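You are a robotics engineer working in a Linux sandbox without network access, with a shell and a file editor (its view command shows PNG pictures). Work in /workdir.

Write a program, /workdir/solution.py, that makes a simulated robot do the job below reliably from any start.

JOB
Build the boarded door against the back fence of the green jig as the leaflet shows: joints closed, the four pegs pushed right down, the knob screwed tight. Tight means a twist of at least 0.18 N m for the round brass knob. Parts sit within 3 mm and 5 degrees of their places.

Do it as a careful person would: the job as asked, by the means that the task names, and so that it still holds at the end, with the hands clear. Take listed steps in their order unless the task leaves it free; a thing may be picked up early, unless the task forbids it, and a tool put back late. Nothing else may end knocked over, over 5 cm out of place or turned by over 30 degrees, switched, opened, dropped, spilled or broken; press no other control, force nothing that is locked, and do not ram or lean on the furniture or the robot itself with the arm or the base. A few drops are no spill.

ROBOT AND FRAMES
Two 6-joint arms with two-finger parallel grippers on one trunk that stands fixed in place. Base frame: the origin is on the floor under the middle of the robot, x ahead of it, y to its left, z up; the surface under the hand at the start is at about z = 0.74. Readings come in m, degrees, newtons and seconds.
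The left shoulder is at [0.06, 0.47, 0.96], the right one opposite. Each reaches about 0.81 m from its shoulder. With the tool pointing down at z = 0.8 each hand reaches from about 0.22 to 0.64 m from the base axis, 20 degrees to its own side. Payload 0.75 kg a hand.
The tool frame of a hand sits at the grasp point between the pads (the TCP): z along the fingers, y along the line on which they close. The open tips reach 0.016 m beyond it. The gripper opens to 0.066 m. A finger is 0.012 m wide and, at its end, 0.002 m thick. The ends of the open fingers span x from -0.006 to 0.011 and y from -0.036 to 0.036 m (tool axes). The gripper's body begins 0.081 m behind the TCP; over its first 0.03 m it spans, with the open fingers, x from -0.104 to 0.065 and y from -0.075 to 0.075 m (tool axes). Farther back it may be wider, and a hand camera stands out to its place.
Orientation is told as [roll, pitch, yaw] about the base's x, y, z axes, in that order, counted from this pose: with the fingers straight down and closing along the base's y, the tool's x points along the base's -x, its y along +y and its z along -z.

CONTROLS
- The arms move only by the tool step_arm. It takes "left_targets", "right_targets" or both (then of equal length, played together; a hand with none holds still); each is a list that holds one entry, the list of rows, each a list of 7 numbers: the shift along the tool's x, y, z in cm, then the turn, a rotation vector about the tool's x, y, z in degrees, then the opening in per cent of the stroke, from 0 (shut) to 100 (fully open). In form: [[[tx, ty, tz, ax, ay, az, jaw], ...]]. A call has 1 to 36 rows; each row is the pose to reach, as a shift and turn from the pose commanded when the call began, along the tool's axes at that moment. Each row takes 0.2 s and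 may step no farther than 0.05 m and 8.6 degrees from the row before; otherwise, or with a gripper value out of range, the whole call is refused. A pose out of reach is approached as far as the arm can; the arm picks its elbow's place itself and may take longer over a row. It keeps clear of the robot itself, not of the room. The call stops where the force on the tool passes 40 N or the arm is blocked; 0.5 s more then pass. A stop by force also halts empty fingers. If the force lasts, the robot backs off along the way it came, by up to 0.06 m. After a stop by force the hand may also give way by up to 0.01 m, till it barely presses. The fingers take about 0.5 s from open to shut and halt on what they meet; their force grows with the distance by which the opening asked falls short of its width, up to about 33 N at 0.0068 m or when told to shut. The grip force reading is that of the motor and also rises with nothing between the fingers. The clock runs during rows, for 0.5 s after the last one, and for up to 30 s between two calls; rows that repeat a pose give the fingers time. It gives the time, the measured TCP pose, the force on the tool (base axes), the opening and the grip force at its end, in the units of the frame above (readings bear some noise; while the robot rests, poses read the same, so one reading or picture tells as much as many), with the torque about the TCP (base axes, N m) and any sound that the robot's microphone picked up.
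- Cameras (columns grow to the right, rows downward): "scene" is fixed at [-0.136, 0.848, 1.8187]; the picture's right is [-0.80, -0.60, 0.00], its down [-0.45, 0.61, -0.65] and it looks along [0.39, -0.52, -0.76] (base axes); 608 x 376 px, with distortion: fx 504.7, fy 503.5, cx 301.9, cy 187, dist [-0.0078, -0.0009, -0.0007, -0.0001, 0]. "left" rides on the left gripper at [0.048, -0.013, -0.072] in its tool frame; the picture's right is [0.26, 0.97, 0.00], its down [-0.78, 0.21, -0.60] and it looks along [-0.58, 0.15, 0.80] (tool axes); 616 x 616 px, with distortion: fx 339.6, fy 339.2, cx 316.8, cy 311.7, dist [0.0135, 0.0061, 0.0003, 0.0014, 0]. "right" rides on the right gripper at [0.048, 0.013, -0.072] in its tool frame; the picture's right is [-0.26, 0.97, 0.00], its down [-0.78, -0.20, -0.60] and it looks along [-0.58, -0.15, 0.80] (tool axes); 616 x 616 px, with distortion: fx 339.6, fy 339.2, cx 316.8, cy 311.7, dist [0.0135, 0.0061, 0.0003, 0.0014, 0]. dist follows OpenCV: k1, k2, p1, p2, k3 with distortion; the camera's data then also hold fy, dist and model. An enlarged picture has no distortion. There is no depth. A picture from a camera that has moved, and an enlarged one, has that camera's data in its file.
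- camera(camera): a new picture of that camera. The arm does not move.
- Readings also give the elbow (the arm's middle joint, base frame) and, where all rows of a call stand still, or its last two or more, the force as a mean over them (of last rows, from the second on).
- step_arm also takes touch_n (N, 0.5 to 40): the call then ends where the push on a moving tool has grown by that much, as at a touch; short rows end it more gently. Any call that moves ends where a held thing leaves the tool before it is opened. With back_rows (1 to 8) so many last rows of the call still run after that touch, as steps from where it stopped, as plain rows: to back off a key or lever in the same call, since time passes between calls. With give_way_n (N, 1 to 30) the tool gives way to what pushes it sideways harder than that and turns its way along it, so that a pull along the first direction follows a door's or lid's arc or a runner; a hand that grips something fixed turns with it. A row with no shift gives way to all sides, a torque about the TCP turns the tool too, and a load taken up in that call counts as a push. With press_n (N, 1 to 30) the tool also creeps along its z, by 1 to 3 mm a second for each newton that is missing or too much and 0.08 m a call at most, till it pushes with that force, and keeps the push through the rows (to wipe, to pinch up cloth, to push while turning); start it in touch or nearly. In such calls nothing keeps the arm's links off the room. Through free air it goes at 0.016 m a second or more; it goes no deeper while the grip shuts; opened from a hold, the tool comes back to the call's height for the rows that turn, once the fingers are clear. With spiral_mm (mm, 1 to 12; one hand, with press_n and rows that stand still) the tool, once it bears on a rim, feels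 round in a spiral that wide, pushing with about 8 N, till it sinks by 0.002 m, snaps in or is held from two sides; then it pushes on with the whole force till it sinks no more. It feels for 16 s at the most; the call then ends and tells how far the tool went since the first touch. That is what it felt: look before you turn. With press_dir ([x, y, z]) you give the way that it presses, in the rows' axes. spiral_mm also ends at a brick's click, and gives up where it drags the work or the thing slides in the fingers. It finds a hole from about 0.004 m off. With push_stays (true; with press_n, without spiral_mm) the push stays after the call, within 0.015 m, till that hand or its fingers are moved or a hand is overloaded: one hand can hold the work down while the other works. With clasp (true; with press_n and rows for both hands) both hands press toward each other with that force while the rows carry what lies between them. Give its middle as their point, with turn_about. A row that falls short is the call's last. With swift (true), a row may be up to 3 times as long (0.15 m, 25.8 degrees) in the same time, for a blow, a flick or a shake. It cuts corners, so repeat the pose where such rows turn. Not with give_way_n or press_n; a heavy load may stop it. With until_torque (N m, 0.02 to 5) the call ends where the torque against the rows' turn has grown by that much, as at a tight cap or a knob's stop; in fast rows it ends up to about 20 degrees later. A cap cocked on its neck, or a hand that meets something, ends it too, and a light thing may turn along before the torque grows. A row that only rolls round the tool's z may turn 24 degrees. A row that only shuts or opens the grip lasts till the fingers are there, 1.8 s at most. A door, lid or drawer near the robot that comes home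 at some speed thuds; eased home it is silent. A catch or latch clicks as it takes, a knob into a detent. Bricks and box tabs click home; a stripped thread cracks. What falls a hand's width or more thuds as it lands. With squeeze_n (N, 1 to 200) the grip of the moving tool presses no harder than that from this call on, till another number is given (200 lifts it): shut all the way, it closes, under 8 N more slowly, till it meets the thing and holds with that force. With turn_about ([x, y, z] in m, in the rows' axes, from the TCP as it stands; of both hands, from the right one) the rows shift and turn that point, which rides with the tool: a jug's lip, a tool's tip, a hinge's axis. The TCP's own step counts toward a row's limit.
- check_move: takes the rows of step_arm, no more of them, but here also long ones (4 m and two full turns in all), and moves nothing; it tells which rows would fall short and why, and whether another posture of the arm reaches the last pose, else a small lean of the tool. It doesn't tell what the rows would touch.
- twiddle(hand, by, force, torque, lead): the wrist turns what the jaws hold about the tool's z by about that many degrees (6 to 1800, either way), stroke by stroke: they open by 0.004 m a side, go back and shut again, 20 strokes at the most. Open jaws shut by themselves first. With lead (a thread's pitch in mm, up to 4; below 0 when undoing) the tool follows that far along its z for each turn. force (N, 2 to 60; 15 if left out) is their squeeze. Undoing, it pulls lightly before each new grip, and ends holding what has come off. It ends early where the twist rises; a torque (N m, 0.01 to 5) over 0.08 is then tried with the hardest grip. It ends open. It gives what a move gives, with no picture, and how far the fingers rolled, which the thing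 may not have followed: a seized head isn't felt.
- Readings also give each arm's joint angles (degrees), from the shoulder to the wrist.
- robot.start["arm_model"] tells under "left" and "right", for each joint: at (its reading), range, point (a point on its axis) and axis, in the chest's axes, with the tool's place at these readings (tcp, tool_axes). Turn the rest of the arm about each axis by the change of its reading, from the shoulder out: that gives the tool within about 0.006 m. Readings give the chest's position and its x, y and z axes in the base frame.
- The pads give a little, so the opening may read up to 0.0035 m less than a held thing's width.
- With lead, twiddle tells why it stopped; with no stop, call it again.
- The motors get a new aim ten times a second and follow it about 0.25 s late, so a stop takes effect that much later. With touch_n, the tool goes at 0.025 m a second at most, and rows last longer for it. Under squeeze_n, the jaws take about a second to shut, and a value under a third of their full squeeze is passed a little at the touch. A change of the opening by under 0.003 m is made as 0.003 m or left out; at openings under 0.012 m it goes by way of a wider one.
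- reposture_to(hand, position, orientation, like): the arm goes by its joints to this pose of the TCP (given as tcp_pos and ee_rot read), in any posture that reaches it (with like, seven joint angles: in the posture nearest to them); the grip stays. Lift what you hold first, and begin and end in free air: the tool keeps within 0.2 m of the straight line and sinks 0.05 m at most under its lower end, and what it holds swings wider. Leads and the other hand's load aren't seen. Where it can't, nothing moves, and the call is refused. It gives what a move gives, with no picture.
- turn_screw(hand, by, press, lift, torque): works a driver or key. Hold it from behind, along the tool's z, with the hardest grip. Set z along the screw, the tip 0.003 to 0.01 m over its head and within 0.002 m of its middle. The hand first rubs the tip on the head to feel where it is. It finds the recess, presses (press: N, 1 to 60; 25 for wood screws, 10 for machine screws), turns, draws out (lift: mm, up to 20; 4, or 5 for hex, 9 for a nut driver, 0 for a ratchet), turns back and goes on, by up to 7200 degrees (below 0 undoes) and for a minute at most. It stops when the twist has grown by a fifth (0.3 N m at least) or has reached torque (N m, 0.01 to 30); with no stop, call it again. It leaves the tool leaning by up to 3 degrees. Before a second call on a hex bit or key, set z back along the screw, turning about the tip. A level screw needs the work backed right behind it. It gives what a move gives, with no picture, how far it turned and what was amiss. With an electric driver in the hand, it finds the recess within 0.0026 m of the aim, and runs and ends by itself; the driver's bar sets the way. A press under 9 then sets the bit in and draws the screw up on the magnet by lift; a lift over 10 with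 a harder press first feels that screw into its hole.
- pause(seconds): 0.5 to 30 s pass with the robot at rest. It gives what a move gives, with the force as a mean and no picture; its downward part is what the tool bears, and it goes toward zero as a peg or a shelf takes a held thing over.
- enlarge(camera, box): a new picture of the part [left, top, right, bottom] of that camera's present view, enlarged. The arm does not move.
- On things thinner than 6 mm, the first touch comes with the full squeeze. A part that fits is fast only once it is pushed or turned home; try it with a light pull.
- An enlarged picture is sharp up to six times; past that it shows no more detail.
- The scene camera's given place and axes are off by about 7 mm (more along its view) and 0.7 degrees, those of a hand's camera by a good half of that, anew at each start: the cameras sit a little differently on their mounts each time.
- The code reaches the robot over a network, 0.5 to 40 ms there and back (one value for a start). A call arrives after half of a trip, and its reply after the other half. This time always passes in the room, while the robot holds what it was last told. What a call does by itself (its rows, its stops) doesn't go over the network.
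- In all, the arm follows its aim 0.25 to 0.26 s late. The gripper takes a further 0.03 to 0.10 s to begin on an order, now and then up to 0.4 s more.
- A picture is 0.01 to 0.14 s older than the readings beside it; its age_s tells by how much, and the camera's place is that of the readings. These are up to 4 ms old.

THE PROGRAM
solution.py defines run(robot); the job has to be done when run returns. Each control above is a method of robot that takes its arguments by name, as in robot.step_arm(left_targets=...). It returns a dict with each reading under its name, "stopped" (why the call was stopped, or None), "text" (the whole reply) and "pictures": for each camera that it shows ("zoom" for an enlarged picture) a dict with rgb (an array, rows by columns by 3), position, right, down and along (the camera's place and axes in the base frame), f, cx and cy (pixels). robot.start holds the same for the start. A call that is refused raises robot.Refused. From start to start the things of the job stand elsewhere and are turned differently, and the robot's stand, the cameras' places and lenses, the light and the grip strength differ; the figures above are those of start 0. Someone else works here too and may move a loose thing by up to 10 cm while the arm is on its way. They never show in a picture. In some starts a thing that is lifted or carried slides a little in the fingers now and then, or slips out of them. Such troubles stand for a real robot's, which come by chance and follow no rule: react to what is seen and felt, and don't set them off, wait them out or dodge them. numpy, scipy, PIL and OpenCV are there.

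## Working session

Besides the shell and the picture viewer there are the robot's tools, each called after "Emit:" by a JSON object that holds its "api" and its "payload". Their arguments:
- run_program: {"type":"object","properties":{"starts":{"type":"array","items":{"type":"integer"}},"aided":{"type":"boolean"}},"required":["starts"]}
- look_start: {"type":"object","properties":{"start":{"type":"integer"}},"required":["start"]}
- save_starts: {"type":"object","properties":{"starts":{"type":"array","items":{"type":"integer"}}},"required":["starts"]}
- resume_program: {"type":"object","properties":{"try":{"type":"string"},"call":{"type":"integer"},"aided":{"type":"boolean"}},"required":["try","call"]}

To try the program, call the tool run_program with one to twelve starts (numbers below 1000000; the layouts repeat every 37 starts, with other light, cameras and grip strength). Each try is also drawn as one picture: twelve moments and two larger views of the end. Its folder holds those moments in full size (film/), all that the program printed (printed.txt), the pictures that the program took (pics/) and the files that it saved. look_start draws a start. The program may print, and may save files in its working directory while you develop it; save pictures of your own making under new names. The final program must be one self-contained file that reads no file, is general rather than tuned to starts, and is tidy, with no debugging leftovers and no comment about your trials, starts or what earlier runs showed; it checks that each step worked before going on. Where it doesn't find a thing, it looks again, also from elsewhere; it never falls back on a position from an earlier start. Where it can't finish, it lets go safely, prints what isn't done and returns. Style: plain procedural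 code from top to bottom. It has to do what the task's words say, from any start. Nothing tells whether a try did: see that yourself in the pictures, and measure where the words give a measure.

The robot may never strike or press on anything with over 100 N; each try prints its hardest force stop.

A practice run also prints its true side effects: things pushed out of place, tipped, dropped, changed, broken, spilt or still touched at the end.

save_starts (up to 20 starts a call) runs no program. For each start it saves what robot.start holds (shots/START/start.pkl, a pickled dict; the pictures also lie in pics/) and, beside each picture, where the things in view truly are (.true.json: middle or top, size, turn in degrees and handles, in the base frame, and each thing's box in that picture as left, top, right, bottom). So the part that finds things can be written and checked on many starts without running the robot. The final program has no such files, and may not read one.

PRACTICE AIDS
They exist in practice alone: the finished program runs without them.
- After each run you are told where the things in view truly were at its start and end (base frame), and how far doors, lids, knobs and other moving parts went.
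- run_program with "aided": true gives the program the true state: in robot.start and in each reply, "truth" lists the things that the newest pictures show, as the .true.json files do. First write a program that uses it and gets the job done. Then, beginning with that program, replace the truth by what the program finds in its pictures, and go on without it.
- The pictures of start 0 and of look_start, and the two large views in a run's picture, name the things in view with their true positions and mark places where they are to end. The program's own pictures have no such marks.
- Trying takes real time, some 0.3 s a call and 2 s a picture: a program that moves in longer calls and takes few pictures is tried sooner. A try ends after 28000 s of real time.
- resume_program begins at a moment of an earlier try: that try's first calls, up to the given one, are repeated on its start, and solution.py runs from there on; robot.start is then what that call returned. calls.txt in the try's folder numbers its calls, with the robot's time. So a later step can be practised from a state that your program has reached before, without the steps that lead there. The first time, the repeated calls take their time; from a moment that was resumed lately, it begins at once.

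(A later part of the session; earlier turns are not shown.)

```bash
cd /workdir; cat src/30_filter.py src/40_vision.py
```

```text
# -------------------------------------------------------- the Kalman filter
# The state comes in slots of six numbers.  An arm has four: the offsets of its
# joints, of its base and of its camera, and a flex that changes as it moves.
# A thing has one: its offset from the pose at which it was last anchored.

SLOTS = 40
FLEX = spread(0.8, 0.22)
state = np.zeros(6 * SLOTS)
covariance = np.zeros((6 * SLOTS, 6 * SLOTS))
arms, things, slots = {}, {}, {}


def slot(key):
    first = 6 * slots.setdefault(key, len(slots))
    return slice(first, first + 6)


def reset_slot(key, deviations):
    part = slot(key)
    state[part] = covariance[part] = covariance[:, part] = 0
    covariance[part, part] = np.diag(deviations ** 2)


def loosen(key, deviations):
    covariance[slot(key), slot(key)] += np.diag(deviations ** 2)


def start_arm(hand, reply):
    side = SIDE[hand]
    seen = reply['pictures'][hand]
    u, _, v = np.linalg.svd(np.c_[seen['right'], seen['down'], seen['along']])
    tool = read_pose(reply, hand)
    arms[hand] = dict(q=joints(hand, tool), flexed_at=joints(hand, tool),
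                      mount=inverse(tool) @ frame(seen['position'], u @ v),
                      opening=reply[hand + '_opening'], side=side)
    reset_slot((hand, 'joints'), np.array([1.3, 1, 1.4, 3, 2.2, 2.6]) * DEG)
    reset_slot((hand, 'base'), spread(np.array([6, 3, 3]), 0.1))
    reset_slot((hand, 'camera'), spread(4, 0.4))
    reset_slot((hand, 'flex'), FLEX)


def let_flex(hand):
    """Forget as much of the flex as the arm's travel since then warrants."""
    arm, part = arms[hand], slot((hand, 'flex'))
    travel = np.linalg.norm((arm['q'] - arm['flexed_at']) * [1, 1, 1, .5, .5, .3])
    keep = np.exp(-travel / (50 * DEG))
    arm['flexed_at'] = arm['q']
    state[part] *= keep
    covariance[part] *= keep
    covariance[:, part] *= keep
    loosen((hand, 'flex'), FLEX * np.sqrt(1 - keep ** 2))


def tool_pose(hand, q=None):
    """Where the tool truly is when the joints read q."""
    q = arms[hand]['q'] if q is None else q
    return (twist(state[slot((hand, 'base'))])
            @ forward(hand, q + state[slot((hand, 'joints'))])
            @ twist(state[slot((hand, 'flex'))]))


def readings_for(hand, pose):
    """What the joints read when the tool truly is at this pose."""
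    bare = (inverse(twist(state[slot((hand, 'base'))])) @ pose
            @ inverse(twist(state[slot((hand, 'flex'))])))
    return joints(hand, bare) - state[slot((hand, 'joints'))]


def mount(hand):
    return arms[hand]['mount'] @ twist(state[slot((hand, 'camera'))])


def camera_pose(hand, q=None):
    return tool_pose(hand, q) @ mount(hand)


def anchor(name, pose, deviations, held_by=None):
    """Say where a thing is; a held one rides with the tool from now on."""
    if held_by:
        pose = inverse(tool_pose(held_by)) @ pose
    things[name] = dict(pose=pose, held_by=held_by)
    reset_slot(name, deviations)


def pose_of(name):
    thing = things[name]
    pose = thing['pose'] @ twist(state[slot(name)])
    return tool_pose(thing['held_by']) @ pose if thing['held_by'] else pose


def linearise(function, keys):
    """The Jacobian of a pose that depends on these slots of the state."""
    pose, jacobian = function(), np.zeros((6, len(state)))
    for key in keys:
        for i in range(slot(key).start, slot(key).stop):
            state[i] += 1e-6
            jacobian[:, i] = untwist(inverse(pose) @ function()) / 1e-6
            state[i] -= 1e-6
    return jacobian


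def absorb(jacobian, information, pull):
    """Update the filter with a measured pose, given in information form."""
    shared = covariance @ jacobian.T
    gain = shared @ np.linalg.inv(np.eye(len(pull)) + information @ jacobian @ shared)
    state[:] += gain @ pull
    covariance[:] -= gain @ information @ shared.T
    covariance[:] = (covariance + covariance.T) / 2


# ------------------------------------------------------------------ pictures

def hull_points(points):
    """Indices of the points, in camera axes, that make up their silhouette."""
    flat = points[:, :2] / np.maximum(points[:, 2:], 2 * MM)
    return cv2.convexHull(flat.astype(np.float32), returnPoints=False).ravel()


def project(view, points):
    depth = np.maximum(points[..., 2:], 2 * MM)
    return points[..., :2] / depth * view['focal'] + view['centre']


def rays_through(view, pixels):
    return np.c_[(pixels - view['centre']) / view['focal'], np.ones(len(pixels))]


def lookup(image, pixels):
    """The image's values at these pixels; zero outside it."""
    flat = pixels.reshape(-1, 2).astype(np.float32)
    flat = np.resize(flat, (len(flat) // 1024 + 1, 1024, 2))
    values = cv2.remap(image, flat, None, cv2.INTER_LINEAR)
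    values = values.reshape(-1, *image.shape[2:])[:pixels.size // 2]
    return values.reshape(*pixels.shape[:-1], *image.shape[2:])


def make_view(hand, picture):
    """A picture without distortion, with its gradients and its edges."""
    focal = np.array([picture['f'], picture.get('fy', picture['f'])])
    centre = np.array([picture['cx'], picture['cy']])
    lens = np.array([[focal[0], 0, centre[0]], [0, focal[1], centre[1]], [0, 0, 1]])
    size = picture['rgb'].shape[1::-1]
    maps = cv2.initUndistortRectifyMap(lens, np.array(picture.get('dist', [0.0] * 5)),
                                       None, lens, size, cv2.CV_32FC1)
    rgb = cv2.remap(picture['rgb'].astype(np.float32), *maps, cv2.INTER_CUBIC,
                    borderMode=cv2.BORDER_REPLICATE)
    rgb = cv2.GaussianBlur(rgb, (0, 0), 0.8)
    view = dict(hand=hand, q=arms[hand]['q'], opening=arms[hand]['opening'],
                camera=camera_pose(hand), focal=focal, centre=centre, rgb=rgb,
                dx=cv2.Sobel(rgb, cv2.CV_32F, 1, 0) / 8,
                dy=cv2.Sobel(rgb, cv2.CV_32F, 0, 1) / 8)
    strongest = (view['dx'] ** 2 + view['dy'] ** 2).argmax(2)[..., None]
    dx, dy = (np.take_along_axis(view[key], strongest, 2)[..., 0] for key in ('dx', 'dy'))
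    edges = cv2.Canny((16 * dx).astype(np.int16), (16 * dy).astype(np.int16),
                      30, 60, L2gradient=True) > 0
    slant = np.arctan2(dy, dx)
    view['distance'] = np.stack([
        np.minimum(255, 4 * cv2.distanceTransform(
            np.uint8(~(edges & (np.abs(np.sin(slant - k * np.pi / 8)) < 0.33))),
            cv2.DIST_L2, 3)) for k in range(8)]).astype(np.uint8)
    mask_fingers(view)
    sort_colours(view)
    return view


def ramp(values, low, high):
    return np.clip((values - low) / (high - low), 0, 1)


def sort_colours(view):
    """Say for each pixel how green, wooden, dark and pale it is."""
    level = view['rgb'].clip(0, 255)
    logs, light = np.log(level + 3), level.mean(2)
    red, yellow = logs[..., 0] - logs[..., 1], logs[..., 1] - logs[..., 2]
    arm = arms[view['hand']]
    plate = (yellow - red > 0.3) & (red < -0.1) & (light > 80) & (level.max(2) < 245)
    if 'tint' not in arm and plate.sum() > 20000:
        arm['tint'] = np.median(red[plate]) + 0.18, np.median(yellow[plate]) - 0.2
    tint = arm.get('tint', (-0.06, 0.02))
    red, yellow = red - np.float32(tint[0]), yellow - np.float32(tint[1])
    view['green'] = ramp(yellow - red, 0.14, 0.26) * ramp(red, -0.04, -0.1) * ramp(light, 15, 30)
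    view['dark'] = (ramp(red, 0.12, 0.22) * ramp(light, 165, 145) * ramp(light, 10, 18)
                    * np.maximum(ramp(yellow - red, 0.16, 0.08), ramp(light, 60, 40)))
    view['wood'] = ramp(yellow, 0.2, 0.3) * ramp(red, -0.04, 0.02) * (1 - view['dark'])
    view['pale'] = np.maximum(ramp(red + yellow, 0.04, 0.11) * ramp(light, 110, 160),
                              ramp(level[..., 0], 240, 251)) * (1 - view['wood']) * (1 - view['green'])


def mask_fingers(view):
    clear = np.zeros(view['rgb'].shape[:2], np.uint8)
    clear[7:-7, 7:-7] = 1
    for side in (-1, 1):
        corners = np.vstack([finger(view['opening'], side, share) for share in (0, 1.75)])
        corners = apply(inverse(mount(view['hand'])), corners)
        outline = project(view, corners[hull_points(corners)])
        cv2.fillConvexPoly(clear, outline.round().astype(np.int32), 0)
    view['clear'] = cv2.erode(clear, np.ones((7, 7), np.uint8)).astype(np.float32)


def cast(rays, scene):
    """At what multiple of each ray the scene is met, and the colour there."""
    nearest, colours = np.full(len(rays), np.inf), np.full(len(rays), 'table')
    for shape, pose in scene:
        eye, ways = inverse(pose)[:3, 3], rays @ pose[:3, :3]
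        for solid in shape['solids']:
            slope = ways @ solid['normals'].T + 1e-12
            meet = (solid['offsets'] - 0.2 * MM - solid['normals'] @ eye) / slope
            enter = np.where(slope < 0, meet, 0).max(1)
            hit = enter < np.minimum(nearest, np.where(slope > 0, meet, np.inf).min(1))
            nearest[hit], colours[hit] = enter[hit], solid['colour'] or shape['colour']
    return nearest, colours


def outline_of(shape, pose):
    """Edge points and their directions, for a shape at a pose in camera axes."""
    points, ways = [shape['points']], [shape['ways']]
    for body in shape['turned']:
        ring = body[hull_points(apply(pose, body))] / MM
        more = along_lines(list(zip(ring, np.roll(ring, -1, 0))), 1.5)
        points.append(more[0])
        ways.append(more[1])
    return np.vstack(points), np.vstack(ways)


def visible_edges(view, shape, pose, scene):
    """Edge points in view, with their pixels, normals and pixel Jacobians."""
    points, ways = outline_of(shape, pose)
    seen = apply(pose, points)
    pixels = project(view, seen)
    tangents = project(view, apply(pose, points + MM * ways)) - pixels
    keep = (seen[:, 2] > 20 * MM) & (lookup(view['clear'], pixels) > 0.9)
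    keep &= np.linalg.norm(tangents, axis=1) * seen[:, 2] > 0.25 * MM * view['focal'][0]
    keep[keep] = cast(seen[keep], scene)[0] > 1
    points, pixels, tangents = points[keep], pixels[keep], unit(tangents[keep])
    flow = np.stack([project(view, apply(pose @ twist(step), points)) - pixels
                     for step in 1e-5 * np.eye(6)], -1) / 1e-5
    return points, pixels, tangents @ [[0, 1], [-1, 0]], flow


def nearest_edges(view, pixels, normals, reach):
    """How far along each normal the picture has an edge, and how clear it is."""
    steps = np.arange(-reach - 0.5, reach + 0.6, 0.5)
    probes = pixels[:, None] + steps[:, None] * normals[:, None]
    slope = 0
    for aside in (-1.5, 0, 1.5):
        at = probes + aside * normals[:, None] @ [[0, 1], [-1, 0]]
        slope = slope + (lookup(view['dx'], at) * normals[:, None, :1]
                         + lookup(view['dy'], at) * normals[:, None, 1:]) / 3
    slope = np.linalg.norm(slope, axis=2)
    before, peak, after = slope[:, :-2], slope[:, 1:-1], slope[:, 2:]
    merit = np.sqrt(peak) * np.exp(-1.4 * (steps[1:-1] / reach) ** 2)
    merit *= (peak >= before) & (peak > after) & (peak > 1.8)
    best = np.arange(len(pixels)), merit.argmax(1)
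    before, peak, after = before[best], peak[best], after[best]
    fine = 0.25 * (before - after) / np.minimum(before - 2 * peak + after, -1e-6)
    return steps[1:-1][best[1]] + fine.clip(-1, 1), np.minimum(peak / 6, 1) * (merit[best] > 0)


def agreement(view, shape, pose, scene, changes, blur, most):
    """How well edges and colours agree with the view, for each change of pose."""
    points, pixels, normals, _ = visible_edges(view, shape, pose, scene)
    if len(points) < 6:
        return np.zeros(len(changes))
    some = RANDOM.permutation(len(points))[:most]
    points, pixels, normals = points[some], pixels[some], normals[some]
    aside = normals * RANDOM.uniform(2, 2 + 2 * blur, (len(points), 1))
    depth = np.tile(apply(pose, points)[:, 2:], (2, 1))
    probes = rays_through(view, np.r_[pixels + aside, pixels - aside]) * depth
    colours = cast(probes, scene)[1]
    expected = np.where(colours == shape['colour'], 1.0, -1.0) * bool(shape['solids'])
    expected[(colours == 'fence') & (shape['colour'] != 'green')] = 0
    points = np.r_[points, apply(inverse(pose), probes)]
    turns = pose[:3, :3] @ Rotation.from_rotvec(changes[:, 3:]).as_matrix()
    seen = points @ turns.transpose(0, 2, 1) + apply(pose, changes[:, :3])[:, None]
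    u, v = (project(view, seen) + 0.5).clip(0, len(view['clear']) - 1).astype(int).T
    clear, count = view['clear'][v, u], len(pixels)
    slants = np.round(np.arctan2(normals[:, 1], normals[:, 0]) * 8 / np.pi).astype(int) % 8
    distance = view['distance'][slants[:, None], v[:count], u[:count]] / 4
    edges = (1 / (1 + (distance / blur) ** 2) - 0.4) * clear[:count]
    paint = (view[shape['colour']][v[count:], u[count:]] - 0.5) * clear[count:]
    return (edges.sum(0) + expected @ paint) / most


def moved(items, step):
    return [(shape, pose @ twist(part)) for (shape, pose), part in zip(items, step.reshape(-1, 6))]


def rough_fit(view, items, prior, others):
    """The offsets of the items, within the prior, that agree best with the view."""
    root = np.linalg.cholesky(prior + 1e-14 * np.eye(len(prior)))
    doubts = np.concatenate([
        np.linalg.norm(visible_edges(view, *item, items + others)[3] @ rows, axis=(1, 2))
        for item, rows in zip(items, np.split(root, len(items)))])
    best = np.zeros(len(prior))
    if len(doubts) < 12:
        return best
    blur, tries = 0.3 * doubts.mean(), 1.2 * RANDOM.normal(size=(2000, len(prior)))
    for _ in range(int(np.clip(4 + 3 * np.log2(blur + 0.1), 2, 14))):
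        now = moved(items, root @ best)
        changes = np.split((tries - best) @ root.T, len(items), 1)
        merit = np.mean([agreement(view, *item, now + others, change, max(blur, 1.0),
                                   max(50, 160 // len(items)))
                         for item, change in zip(now, changes)], 0)
        elite = tries[np.argsort(0.002 * (tries ** 2).sum(1) / len(items) - merit)[:25]]
        best, blur = elite[0], 0.7 * blur
        scatter = RANDOM.normal(size=(480, 25)) @ (elite - elite.mean(0)) / 5
        scatter *= RANDOM.uniform(0.2, 1.3, (480, 1))
        scatter[np.arange(0, 480, 4), RANDOM.integers(len(prior), size=120)] += RANDOM.normal(0, 0.6, 120)
        tries = np.r_[elite, np.repeat(elite[:12], 40, 0) + scatter]
    return root @ best


def fine_fit(view, items, prior, others, step):
    """Gauss-Newton fit of the edges; says which share of each item's were found."""
    size = len(prior)
    for reach in (4, 3, 2.5, 2, 1.5, 1.5):
        now, slopes, misses, weights = moved(items, step), [], [], []
        for i, item in enumerate(now):
            _, pixels, normals, flow = visible_edges(view, *item, now + others)
            miss, clearness = nearest_edges(view, pixels, normals, reach)
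            slopes.append(np.zeros((len(miss), size)))
            slopes[i][:, 6 * i:6 * i + 6] = np.einsum('ni,nij->nj', normals, flow)
            misses.append(miss + slopes[i] @ step)
            weights.append(clearness * 40 / max(40, len(miss)) / 0.5 ** 2)
        slope, miss = np.vstack(slopes), np.concatenate(misses)
        for _ in range(3):
            weight = np.concatenate(weights) / (1 + ((miss - slope @ step) / (0.3 * reach)) ** 2)
            information, pull = slope.T @ (slope * weight[:, None]), slope.T @ (weight * miss)
            step = np.linalg.solve(np.eye(size) + prior @ information, prior @ pull)
    found = [np.sum((np.abs(m - s @ step) < 0.9) & (w > 0)) / max(len(m), 15)
             for s, m, w in zip(slopes, misses, weights)]
    return dict(step=step, found=np.array(found), information=information, pull=pull,
                surprise=step @ np.linalg.solve(prior + 1e-14 * np.eye(size), step))


def scene_in(view, names):
    """These things, with their poses in the axes of the view's camera."""
    to_camera = inverse(camera_pose(view['hand'], view['q']))
    return [(SHAPES[name], to_camera @ pose_of(name)) for name in names]


def in_sight(view, name):
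    """How many of a thing's edge points the view should show."""
    return len(visible_edges(view, *scene_in(view, [name])[0], scene_in(view, things))[0])


def measure(view, names):
    """Fit known things to a view together, without touching the filter."""
    hand, jacobians = view['hand'], []
    for name in names:
        keys = [name, (hand, 'camera')]
        keys += [(arm, key) for key in ('joints', 'base', 'flex')
                 for arm in {hand, things[name]['held_by'] or hand}]
        jacobians.append(linearise(lambda: scene_in(view, [name])[0][1], keys))
    jacobian = np.vstack(jacobians)
    prior = jacobian @ covariance @ jacobian.T
    items = scene_in(view, names)
    others = scene_in(view, [name for name in things if name not in names])
    step = rough_fit(view, items, prior, others)
    return dict(fine_fit(view, items, prior, others, step), jacobian=jacobian)


def track(view, names, enough=0.6):
    """Correct the filter by a view; gives those of the things that were seen."""
    names = [name for name in names if name in things and in_sight(view, name) >= 20]
    while names:
        fit = measure(view, names)
        if fit['found'].min() >= enough and fit['surprise'] < 30 + 10 * len(names):
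            absorb(fit['jacobian'], fit['information'], fit['pull'])
            break
        del names[fit['found'].argmin()]
    view['camera'] = camera_pose(view['hand'], view['q'])
    return names


def fit_fingers(view):
    """Find how the camera sits on the hand from the fingers' silhouettes."""
    hand = view['hand']
    pose, lines = inverse(mount(hand)), []
    jacobian = linearise(lambda: inverse(mount(hand)), [(hand, 'camera')])
    for side in (-1, 1):
        corners = np.vstack([finger(view['opening'], side, share) for share in (0, 0.6)])
        ring = list(hull_points(apply(pose, corners)))
        lines += [corners[[a, b]] / MM for a, b in zip(ring, ring[1:] + ring[:1]) if min(a, b) < 4]
    items = [(drawing('dark', (0, 0, 0), [], lines, pitch=1), pose)]
    whole = dict(view, clear=np.ones_like(view['clear']))
    prior = jacobian @ covariance @ jacobian.T
    fit = fine_fit(whole, items, prior, [], rough_fit(whole, items, prior, []))
    if fit['found'][0] > 0.75:
        absorb(jacobian, fit['information'], fit['pull'])
        mask_fingers(view)
    return fit['found'][0] > 0.75
```

```bash
cd /workdir; cat src/50_motion.py src/60_search.py; cat dev/lib.py dev/t7.py
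```

```text
# -------------------------------------------------------------------- motion
# A joint comes to rest off its aim, by its sag and, against the way it last
# went, by its friction.  Aims allow for that, and each move improves the figures.

JOINT_SLACK = np.array([0.04, 0.04, 0.06, 0.1, 0.1, 0.25]) * DEG
STROKE = 66 * MM
link = {}


def call(control, **arguments):
    """Use one of the robot's controls and take in its readings."""
    reply = getattr(link['robot'], control)(**arguments)
    for hand in HANDS:
        arms[hand].update(q=joints(hand, read_pose(reply, hand)),
                          opening=reply[hand + '_opening'],
                          force=np.array(reply[hand + '_contact_force']),
                          moment=np.array(reply[hand + '_moment']))
    return reply


def lag(hand, q, ways):
    """How far from their aims the joints rest after going these ways (0: still)."""
    pose = forward(hand, q)
    out = np.hypot(*(pose[:2, 3] - SHOULDER[hand][:2]))
    lean = pose[:2, 2] @ [np.cos(q[0]), np.sin(q[0])]
    sag = np.array([0, 2.35 * out, 0.55, 0, 0.5 * lean, 0]) * DEG
    friction = np.array([0.28, 1.5 * out, 0.48, 0.13, 0.2, 0.36]) * DEG
    learnt = arms[hand]['learnt']
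    return sag + learnt[0] - ways * (friction + learnt[1])


def send(aims, **options):
    """Play lists of joint aims, one for each hand; says why it stopped, if it did."""
    poses = {hand: [forward(hand, q) for q in [arms[hand]['aim']] + path]
             for hand, path in aims.items()}
    rows = {hand: path[:1] for hand, path in poses.items()}
    for i in range(len(next(iter(aims.values())))):
        steps = {hand: untwist(inverse(path[i]) @ path[i + 1]) for hand, path in poses.items()}
        count = 1 + int(max(max(np.linalg.norm(step[:3]) / 0.048, np.linalg.norm(step[3:]) / (8.3 * DEG))
                            for step in steps.values()))
        for hand, step in steps.items():
            rows[hand] += [poses[hand][i] @ twist(step * k / count) for k in range(1, count + 1)]
    for first in range(0, len(rows[hand]) - 1, 20):
        targets = {}
        for hand, path in rows.items():
            steps = [untwist(inverse(path[first]) @ pose) for pose in path[first + 1:first + 21]]
            targets[hand + '_targets'] = [[
                [*map(float, step / spread(10, 1)), float(100 * arms[hand]['jaw'] / STROKE)]
                for step in steps]]
        stopped = call('step_arm', **targets, **options)['stopped']
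        for hand in aims:
            arms[hand]['aim'] = arms[hand]['q'] if stopped else aims[hand][-1]
        if stopped:
            return stopped
    return None


def eased(length, pace):
    """Shares of a way of that length, in steps that start softly and end slowly."""
    steps = [min(0.7 * MM, length)]
    while sum(steps) < length:
        steps.insert(0, min(2.3 * steps[0], pace, 0.6 * (length - sum(steps)) + 0.3 * pace))
    return np.cumsum(steps) / sum(steps)


def follow(paths, **options):
    """Lead the joints along paths of readings, allowing for their lag."""
    aims = {}
    for hand, path in paths.items():
        arm, aims[hand] = arms[hand], []
        arm['ways'], turned_at = np.zeros(6), arm['q']
        for q in path:
            going = np.abs(q - turned_at) > JOINT_SLACK
            arm['ways'] = np.where(going, np.sign(q - turned_at), arm['ways'])
            turned_at = np.where(going, q, turned_at)
            aims[hand].append(q - lag(hand, q, arm['ways']))
    return send(aims, **options)


def glide(goals, pace=35 * MM, **options):
    """Move tools in straight lines to true poses; says why it stopped, if it did."""
    ends = {hand: (arms[hand]['q'], readings_for(hand, pose)) for hand, pose in goals.items()}
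    length = max(max(np.linalg.norm(forward(hand, a)[:3, 3] - forward(hand, b)[:3, 3]),
                     0.25 * np.abs(b - a).max()) for hand, (a, b) in ends.items())
    paths = {hand: [] for hand in goals}
    for share in eased(length + 1e-6, pace):
        for hand, (a, b) in ends.items():
            q = a + share * (b - a)
            pose = forward(hand, q)
            pose[:3, 3] = (1 - share) * forward(hand, a)[:3, 3] + share * forward(hand, b)[:3, 3]
            paths[hand].append(q + wrap(joints(hand, pose) - q))
    return follow(paths, **options)


def learn(hand):
    """Improve the sag and friction of those joints that have just moved freely."""
    arm = arms[hand]
    miss = (arm['q'] - arm['aim'] - lag(hand, arm['q'], arm['ways'])).clip(-DEG, DEG)
    arm['learnt'] += [0.3 * miss * arm['ways'] ** 2, -0.12 * miss * arm['ways']]


def off_by(hand, pose):
    """How far the tool is from a pose, a degree counting as two millimetres."""
    miss = untwist(inverse(pose) @ tool_pose(hand))
    return max(np.linalg.norm(miss[:3]), np.linalg.norm(miss[3:]) / DEG * 2 * MM)


def go(goals, within=6 * MM, pace=35 * MM):
    """Move tools through free air until they are that near their poses."""
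    for _ in range(8):
        stopped = glide(goals, pace)
        if stopped:
            raise Trouble('the arm stopped: ' + stopped)
        for hand in goals:
            learn(hand)
        goals = {hand: pose for hand, pose in goals.items() if off_by(hand, pose) > within}
        if not goals:
            break


def set_jaws(hand, opening, **options):
    arms[hand]['jaw'] = min(opening, STROKE)
    follow({hand: [arms[hand]['q']] * 2}, **options)


def rest_pose(hand):
    return frame([0.30, 0.46 * SIDE[hand], 1.0], DOWN)


def wake(hand):
    """Bring an arm to rest by its joints, which also tells where it is aimed."""
    pose = rest_pose(hand)
    call('reposture_to', hand=hand, position=list(map(float, pose[:3, 3])), orientation=[0, 0, 0])
    arms[hand].update(aim=joints(hand, pose), learnt=np.zeros((2, 6)), jaw=STROKE)


def look(hand):
    picture = call('camera', camera=hand)['pictures'][hand]
    let_flex(hand)
    view = arms[hand]['view'] = make_view(hand, picture)
    return view


# ------------------------------------------------------------ finding things

CELL = 2 * MM
CORNER = np.array([0.14, -0.76])
CELLS = CORNER + CELL * np.dstack(np.mgrid[:360, :780])


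def colour_at(views, colour, points):
    """From -1 to 1: do the views show that colour at these points?  0 if unseen."""
    total = weight = 0
    for view in views:
        seen = apply(inverse(view['camera']), points)
        pixels = project(view, seen)
        steep = (view['camera'][2, 3] - points[..., 2]) / np.linalg.norm(seen, axis=-1)
        share = lookup(view['clear'], pixels) * ramp(steep, 0.3, 0.8) * (seen[..., 2] > 0.03)
        total = total + share * (2 * lookup(view[colour], pixels) - 1)
        weight = weight + share
    return total / np.maximum(weight, 0.5)


def footprint(image, shape, pose, origin):
    """Paint a shape, as seen from above, into an image of cells."""
    for solid in shape['solids']:
        corners = (apply(pose, solid['corners'])[:, :2] - origin) / CELL
        cv2.fillConvexPoly(image, (16 * corners[:, ::-1]).round().astype(np.int32), 1, shift=4)
    return image


def grown(image, cells):
    return cv2.dilate(image, cv2.getStructuringElement(cv2.MORPH_ELLIPSE, (2 * cells + 1,) * 2))


def chart(views, colour, height):
    """The table from above: where that colour is, apart from the known things."""
    cells = np.dstack([CELLS, np.full(CELLS.shape[:2], height)])
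    known = np.zeros(CELLS.shape[:2], np.uint8)
    for name in things:
        if not things[name]['held_by']:
            solids = [solid for solid in SHAPES[name]['solids']
                      if colour == (solid['colour'] or SHAPES[name]['colour'])
                      or solid['colour'] == 'fence']
            footprint(known, dict(solids=solids), pose_of(name), CORNER)
    known = grown(known, 2)
    if 'jig' in things:
        known |= np.abs(CELLS[..., 1] - pose_of('jig')[1, 3]) > 0.62
    return np.where(known, -1, colour_at(views, colour, cells)).astype(np.float32)


def best_place(picture, shape, yaws):
    """The merit, place and yaw at which a shape's footprint fits a chart best."""
    half = int(np.linalg.norm(shape['size'][:2]) / CELL) + 8
    found = []
    for yaw in yaws:
        inside = footprint(np.zeros((2 * half + 1,) * 2, np.float32), shape,
                           frame(axes=rz(yaw)), -half * CELL)
        rim = grown(inside, 7) - grown(inside, 2)
        merit = cv2.filter2D(picture, -1, inside / inside.sum() - 0.6 * rim / rim.sum())
        cell = np.unravel_index(merit.argmax(), merit.shape)
        found.append((merit[cell], *CELLS[cell], yaw))
    return max(found)


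def ground_under(point):
    """The height of the plate or the table, whichever is under that point."""
    x, y, _ = apply(inverse(pose_of('jig')), point)
    return PLATE if -260 * MM < x < 0 and abs(y) < 151 * MM else TABLE


def spot(views, name):
    """Find a thing that lies flat somewhere in these views."""
    things.pop(name, None)
    shape = SHAPES[name]
    picture = chart(views, shape['colour'], TABLE + shape['size'][2])
    merit, x, y, yaw = best_place(picture, shape, np.arange(0, 180, 4) * DEG)
    for height in (ground_under([x, y, 0]),):
        picture = chart(views, shape['colour'], height + shape['size'][2])
        merit, x, y, yaw = best_place(picture, shape, yaw + np.arange(-4, 5) * DEG)
    if merit > 1.1:
        anchor(name, frame([x, y, height], rz(yaw)), lying(4, 2))
    return merit > 1.1


def spot_peg(views, name):
    """Find a peg that stands, leans or lies somewhere in these views."""
    things.pop(name, None)
    dot = dict(size=np.zeros(3), solids=[prism(circle(0, 0, 2.5), 0, 1)])
    found = [(*best_place(chart(views, 'dark', TABLE + rise), dot, [0])[:3], rise)
             for rise in np.array([26, 16, 5]) * MM]
    merit, x, y, _ = max(found, key=lambda place: place[0] + 8 * place[3])
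    ground = ground_under([x, y, 0])
    count = 6000
    tilt = np.where(RANDOM.random(count) < 0.2, 0, RANDOM.uniform(20, 100, count).clip(0, 90)) * DEG
    bearing = RANDOM.uniform(0, 2 * np.pi, count)
    axes = np.c_[np.sin(tilt) * np.cos(bearing), np.sin(tilt) * np.sin(bearing), np.cos(tilt)]
    feet = np.c_[[x, y] + RANDOM.normal(0, 2 * MM, (count, 2)), ground + 5 * MM * np.sin(tilt)]
    feet[:, :2] -= axes[:, :2] * RANDOM.uniform(0, 36 * MM, (count, 1))
    sunk = np.zeros(count, bool)
    if 'peg block' in things:
        within = np.abs(apply(inverse(pose_of('peg block')), feet))[:, :2]
        sunk = (within < SHAPES['peg block']['size'][:2] / 2).all(1)
    feet[sunk, 2] += 6 * MM
    marks = np.array([5, 10, 15, 20, 25, 29, 33, 44]) * MM
    dark = colour_at(views, 'dark', feet[:, None] + marks[:, None] * axes[:, None])
    dark[sunk, :2] = np.where(tilt[sunk, None] == 0, 0.8, -1)
    merit = dark[:, :-1].mean(1) - 0.1 * dark[:, -1] + 0.15 * (tilt == 0)
    best = np.argsort(-merit)[:8]
    best = best[(tilt[best] == 0) == (tilt[best[0]] == 0)]
    if merit[best[0]] > 0.55:
        doubt = lying(2.5, 0) if tilt[best[0]] == 0 else spread(3, np.array([8, 8, 0]))
        anchor(name, frame(feet[best].mean(0), turn_between(UP, unit(axes[best].mean(0)))), doubt)
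    return merit[best[0]] > 0.55


def spot_jig(view):
    things.pop('jig', None)
    plate = dict(SHAPES['jig'], solids=[prism(rect(-260, 0, -140, 140), 0, 1)])
    _, x, y, _ = best_place(chart([view], 'green', PLATE), plate, [0])
    anchor('jig', frame([x, y, PLATE]), lying(25, 2))
    return bool(track(view, ['jig'], 0.65))


import glob,pickle,sys,time,os
for _f in sorted(glob.glob('/workdir/src/*.py')): exec(compile(open(_f).read(),_f,'exec'))
np.set_printoptions(precision=2,suppress=True,linewidth=170)
def overlay(view,names=None,scale=1.5,mask=True):
    im=cv2.resize(view['rgb'].clip(0,255).astype(np.uint8),None,fx=scale,fy=scale,interpolation=cv2.INTER_CUBIC)
    for n in names or things:
        C=inverse(camera_pose(view['hand'],view['q']))@pose_of(n)
        _,px,_,_=visible_edges(view,SHAPES[n],C,scene_in(view,things))
        for u,v in (px+.5)*scale-.5: cv2.circle(im,(int(u*16),int(v*16)),10,(255,0,255),-1,cv2.LINE_AA,4)
    if mask:
        cs,_=cv2.findContours(cv2.resize(view['clear'],None,fx=scale,fy=scale).astype(np.uint8),cv2.RETR_LIST,cv2.CHAIN_APPROX_NONE); cv2.drawContours(im,cs,-1,(0,255,255),1)
    return im[::-1,::-1]
def sheet(ims,cols,out,size=None):
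    ims=[cv2.resize(np.ascontiguousarray(i),(size,size*i.shape[0]//i.shape[1]),interpolation=cv2.INTER_AREA) if size else i for i in ims]
    ims+= [np.zeros_like(ims[0])]*(-len(ims)%cols)
    cv2.imwrite(out,np.vstack([np.hstack(ims[i:i+cols]) for i in range(0,len(ims),cols)])[...,::-1])
def reset():
    state[:]=0; covariance[:]=0; arms.clear(); things.clear(); slots.clear()
def truth_poses(truth):
    out={}; pegs=list(PEGS)
    for t in truth:
        c=np.array(t['centre']); y=t['yaw']*DEG; n=t['name']; p=np.r_[c[:2],t['foot_top_z'][0]]
        if n=='plain stile': out[n]=frame(p,rz(y+np.pi))
        elif n=='studded stile': out[n]=frame(p,rz(y))
        elif n=='door rail': out['left rail' if 'left rail' not in out and (c[1]>0.05) else 'right rail']=frame(p,rz(y-np.pi/2))
        elif n=='dark door board': out['dark board']=frame(p,rz(y))
        elif n=='pale door board': out['first pale board' if c[1]>0.05 else 'last pale board']=frame(p,rz(y))
        elif n in('peg block','knob block'): out[n]=frame(p,rz(y))
        elif n=='walnut peg' and t['tilt']==0: out[pegs.pop(0)]=frame(p)
        elif n=='brass knob rose' and 'rose' in SHAPES: out['rose']=frame(p)
        elif n=='round brass knob' and 'knob' in SHAPES: out['knob']=frame(p)
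    return out
def all_truth(d):
    T={}
    for e in d['log']:
        for t in e['r'].get('truth',[]): T[(t['name'],tuple(t['centre']))]=t
    return list(T.values())
def load_view(e):
    h=e['h']; arms[h]['q']=joints(h,read_pose(e['r'],h)); arms[h]['opening']=e['r'][h+'_opening']; let_flex(h)
    return make_view(h,e['pic'])
class Plot:
    def __init__(s,x0,x1,y0,y1,dx,dy,W=800,H=600):
        s.r=(x0,x1,y0,y1); s.W,s.H=W,H; s.im=np.full((H,W,3),255,np.uint8)
        for x in np.arange(np.ceil(x0/dx)*dx,x1,dx): u,_=s.p(x,y0); cv2.line(s.im,(u,0),(u,H),(220,220,220)); cv2.putText(s.im,'%g'%round(x,3),(u,H-4),0,.4,(0,0,0))
        for y in np.arange(np.ceil(y0/dy)*dy,y1,dy): _,v=s.p(x0,y); cv2.line(s.im,(0,v),(W,v),(220,220,220)); cv2.putText(s.im,'%g'%round(y,3),(2,v),0,.4,(0,0,0))
    def p(s,x,y): x0,x1,y0,y1=s.r; return int((x-x0)/(x1-x0)*s.W),int((y1-y)/(y1-y0)*s.H)
    def dot(s,x,y,c=(0,0,0),r=2): cv2.circle(s.im,s.p(x,y),r,c,-1)

def ab(n): return ''.join(w[0] for w in n.split())
_measure=measure
def measure(view,names):
    f=_measure(view,names); MEAS.append(' '.join(f"{ab(n)}:{x:.2f}" for n,x in zip(names,f['found']))+f" /{f['surprise']:.0f}"); return f
MEAS=[]
exec(open('/workdir/dev/lib.py').read())
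_bp=best_place
def best_place(*a):
    r=_bp(*a); BP.append(r[0]); return r
BP=[]
for k in map(int,sys.argv[1:]):
    reset(); d=pickle.load(open(f'runs/006_start{k}/log.pkl','rb')); s=pickle.load(open(f'shots/{k}/start.pkl','rb'))
    for h in HANDS: start_arm(h,s)
    TR=all_truth(d); TP=truth_poses(TR); V=[]; t=time.time(); MEAS.clear()
    for i in (2,4,3,5,1,6,0,9,11,10,12,8,13,7):
        v=load_view(d['log'][i]); fit_fingers(v)
        if i==2: spot_jig(v)
        else: track(v,['jig'],.55)
        V.append(v)
    print(k,' '.join(m[2:] for m in MEAS),pose_of('jig')[:2,3]*1e3,'%.0fs'%(time.time()-t)); out=[]
    for n in ('plain stile','studded stile','left rail','right rail','dark board','first pale board','last pale board','peg block','knob block'):
        ok=spot(V,n)
        if not ok: out.append(f'{ab(n)} MISSING {BP[-1]:.2f}'); continue
        T=pose_of(n); m=min((m for m in TP if SHAPES[m]['size'][0]==SHAPES[n]['size'][0]),key=lambda m:np.linalg.norm(TP[m][:2,3]-T[:2,3]))
        out.append('%s %.2f(%.0f,%.0f)'%(ab(n),BP[-1],np.linalg.norm(TP[m][:3,3]-T[:3,3])/MM,wrap(2*(heading(T)-heading(TP[m])))/2/DEG))
    print('  ',' '.join(out),'%.0fs'%(time.time()-t)); out=[]
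    for n in PEGS:
        if not spot_peg(V,n): out.append('MISSING'); continue
        T=pose_of(n); c=apply(T,[0,0,.018]); m=min((x for x in TR if x['name']=='walnut peg'),key=lambda x:np.linalg.norm(c-x['centre']))
        out.append('(%.0f,%.0f) e%.0f tilt %.0f/%d'%(*c[:2]*1e3,np.linalg.norm(c-m['centre'])/MM,np.arccos(min(1,T[2,2]))/DEG,m['tilt']))
    print('  ',' '.join(out),'%.0fs'%(time.time()-t))
```

View /workdir/start0/pics/000_scene.png

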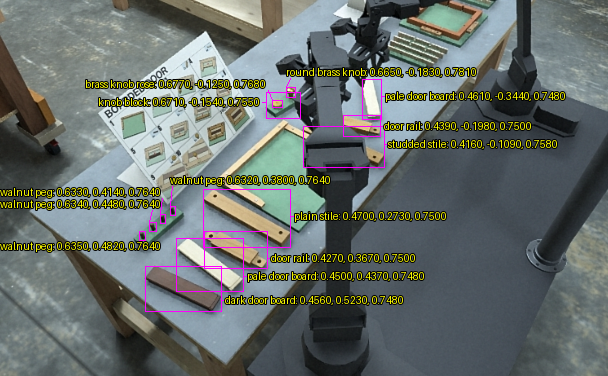

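```bash
cd /workdir; ls shots/0 shots/0/pics runs; python3 -c "
import json
for t in json.load(open('shots/0/pics/000_scene.true.json')): print(t)
" 2>&1 | cut -c1-330; cat dev/x1.py dev/t1.py; cat dev/e4.py
```

```text
runs:
002_start0
003_start0
004_start0
005_start0
006_start1
006_start10
006_start11
006_start13
006_start16
006_start18
006_start19
006_start2
006_start3
006_start5
006_start6
006_start7
007_start1

shots/0:
pics
start.pkl

shots/0/pics:
000_left.json
000_left.png
000_left.true.json
000_right.json
000_right.png
000_right.true.json
000_scene.json
000_scene.png
000_scene.true.json
time_s
things
def run(robot):
    link['robot']=robot
    for h in HANDS: start_arm(h,robot.start)
    for h in HANDS: wake(h)
    np.set_printoptions(precision=2,suppress=True,linewidth=170)
    rng=np.random.default_rng(1); h='left'
    import pickle; L=[]
    for base,R in (((.42,.25,.82),DOWN),((.60,.14,.82),rz(-.55)@ry(-.55)@DOWN)):
        for i,sc in enumerate((0,.03,.03,.03,.005,.005,.002,.002,.002)):
            p=np.array(base)+rng.normal(size=3)*sc*[.5,.5,.4] ; T=frame(p,R); out=[]
            for it in range(5):
                b=arms[h]['q']; glide({h:T}); learn(h,b); e=(tool_pose(h)[:3,3]-p)/MM; out.append('(%.1f %.1f %.1f|%.1f)'%(*e,np.linalg.norm(untwist(inverse(T)@tool_pose(h))[3:])/DEG))
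                L.append((b,readings_for(h,T),arms[h]['aim'],arms[h]['q'],arms[h]['ways']))
                if off_by(h,T)<.5*MM: break
            print(' '.join(out))
        print(arms[h]['learnt']/DEG)
    pickle.dump(L,open('log.pkl','wb'))
exec(open('/workdir/dev/lib.py').read())
J=pickle.load(open('dev/jigs.pkl','rb'))
FLEX=spread(3,1.0)
for k in map(int,sys.argv[1:]):
    reset(); d=pickle.load(open(f'runs/006_start{k}/log.pkl','rb')); s=pickle.load(open(f'shots/{k}/start.pkl','rb'))
    for h in HANDS: start_arm(h,s)
    anchor('jig',frame([J[k][0],J[k][1],PLATE]),spread(np.array([15,15,.1]),np.array([.05,.05,2])))
    TP=truth_poses(all_truth(d))
    for n,T in TP.items(): anchor(n,T,spread(np.array([.4,.4,.1]),np.array([.05,.05,.3])))
    ims=[]; V=[]; cl=[]
    for i in (2,4,3,5,1,6,0,9,11,10,12,8,13,7):
        t=time.time(); v=load_view(d['log'][i]); t1=time.time()-t
        reset_slot((v['hand'],'flex'),FLEX)
        ok=fit_fingers(v); out=[]
        MEAS.clear()
        if i in(2,9): track(v,['jig']); print(k,MEAS.pop(),pose_of('jig')[:2,3]*1e3)
        out=track(v,[n for n in things if n not in PEGS])
        if len(sys.argv)==2 or len(MEAS)>1 or not ok: print(i,ok,' | '.join(MEAS),'%.1f %.1f'%(t1,time.time()-t))
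        ims.append(overlay(v)); V.append((i,v['hand'],v['q'],d['log'][i]['qc'],camera_pose(v['hand']),len(out)))
        c=sum(v[n][...,None]*np.array(col) for n,col in dict(green=(0,160,0),wood=(255,150,0),dark=(200,0,0),pale=(255,255,255)).items()); cl.append((c*v['clear'][...,None]).clip(0,255).astype(np.uint8)[::-1,::-1])
    print(k,'jig',pose_of('jig')[:3,3]*1e3,heading(pose_of('jig'))/DEG)
    pickle.dump((V,{h:mount(h) for h in HANDS}),open(f'/tmp/fit{k}.pkl','wb'))
    sheet([ims[i] for i in(0,1,3,7,8,10)],3,f'/tmp/a{k}.png',660); sheet(cl,5,f'/tmp/c{k}.png',400)
def T4(p,R): T=np.eye(4); T[:3,:3]=R; T[:3,3]=p; return T
def jgo(goals,jaw=100,hold=1):
    q0={h:ik(h,*S[h]) for h in goals}; n=1
    while True:
        ok=True; P={}
        for h in goals:
            P[h]=[fk(h,q0[h]+(goals[h]-q0[h])*k/n) for k in range(n+1)]
            for a,b in zip(P[h],P[h][1:]):
                ok&=np.linalg.norm(a[0]-b[0])<0.048 and Rot.from_matrix(a[1].T@b[1]).magnitude()<np.radians(8.3)
        if ok: break
        n+=1
    for h in goals: P[h]+=[P[h][-1]]*hold
    for k in range(0,n+hold,20):
        kw={}
        for h in goals:
            p0,Ra=P[h][k]; kw[h+'_targets']=[[[*map(float,Ra.T@(p-p0)*100),*map(float,Rot.from_matrix(Ra.T@R).as_rotvec(degrees=True)),jaw] for p,R in P[h][k+1:k+21]]]
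        r=note(S['robot'].step_arm(**kw))
        if r['stopped']: print(r['stopped'])
    for h in goals: S[h]=P[h][-1]; S[h+'q']=goals[h]
def pic(h,tag='pic',box=None):
    r=S['robot'].camera(camera=h) if box is None else S['robot'].enlarge(camera=h,box=box)
    LOG.append(dict(h=h,tag=tag,box=box,qc=S[h+'q'],pic=r['pictures'][h if box is None else 'zoom'],r={k:v for k,v in S['last'].items() if k!='pictures'}))
def mq(h,p,o):
    s=1 if h=='left' else -1
    q=ik(h,np.array(p)*[1,s,1],rpy(o[0]*s,o[1],o[2]*s)); return q
VIEWS=[([0.40,0.52,1.0],(0,20,0)),([0.40,0.30,1.0],(0,20,0)),([0.38,0.12,1.0],(0,20,-15)),([0.40,0.12,0.92],(0,0,60)),([0.42,0.15,0.92],(-10,0,-90)),([0.52,0.30,1.0],(0,25,-170)),([0.52,0.48,1.0],(0,25,-150))]
def run(robot):
    init(robot)
    for h,s in (('left',1),('right',-1)):
        r=note(robot.reposture_to(hand=h,position=[0.32,0.5*s,1.02],orientation=[0,0,0])); S[h]=(np.array([0.32,0.5*s,1.02]),rpy(0,0,0))
        print(r[h+'_tcp_pos'],r[h+'_ee_rot'],r[h+'_joint angles'],r['stopped'],r['t'])
    for h in('left','right'):
        for p,o in VIEWS:
            jgo({h:mq(h,p,o)}); pic(h)
        jgo({h:mq(h,[0.32,0.5,1.02],(0,0,0))})
    pickle.dump(dict(log=LOG,truth=robot.start.get('truth')),open('log.pkl','wb'))
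```

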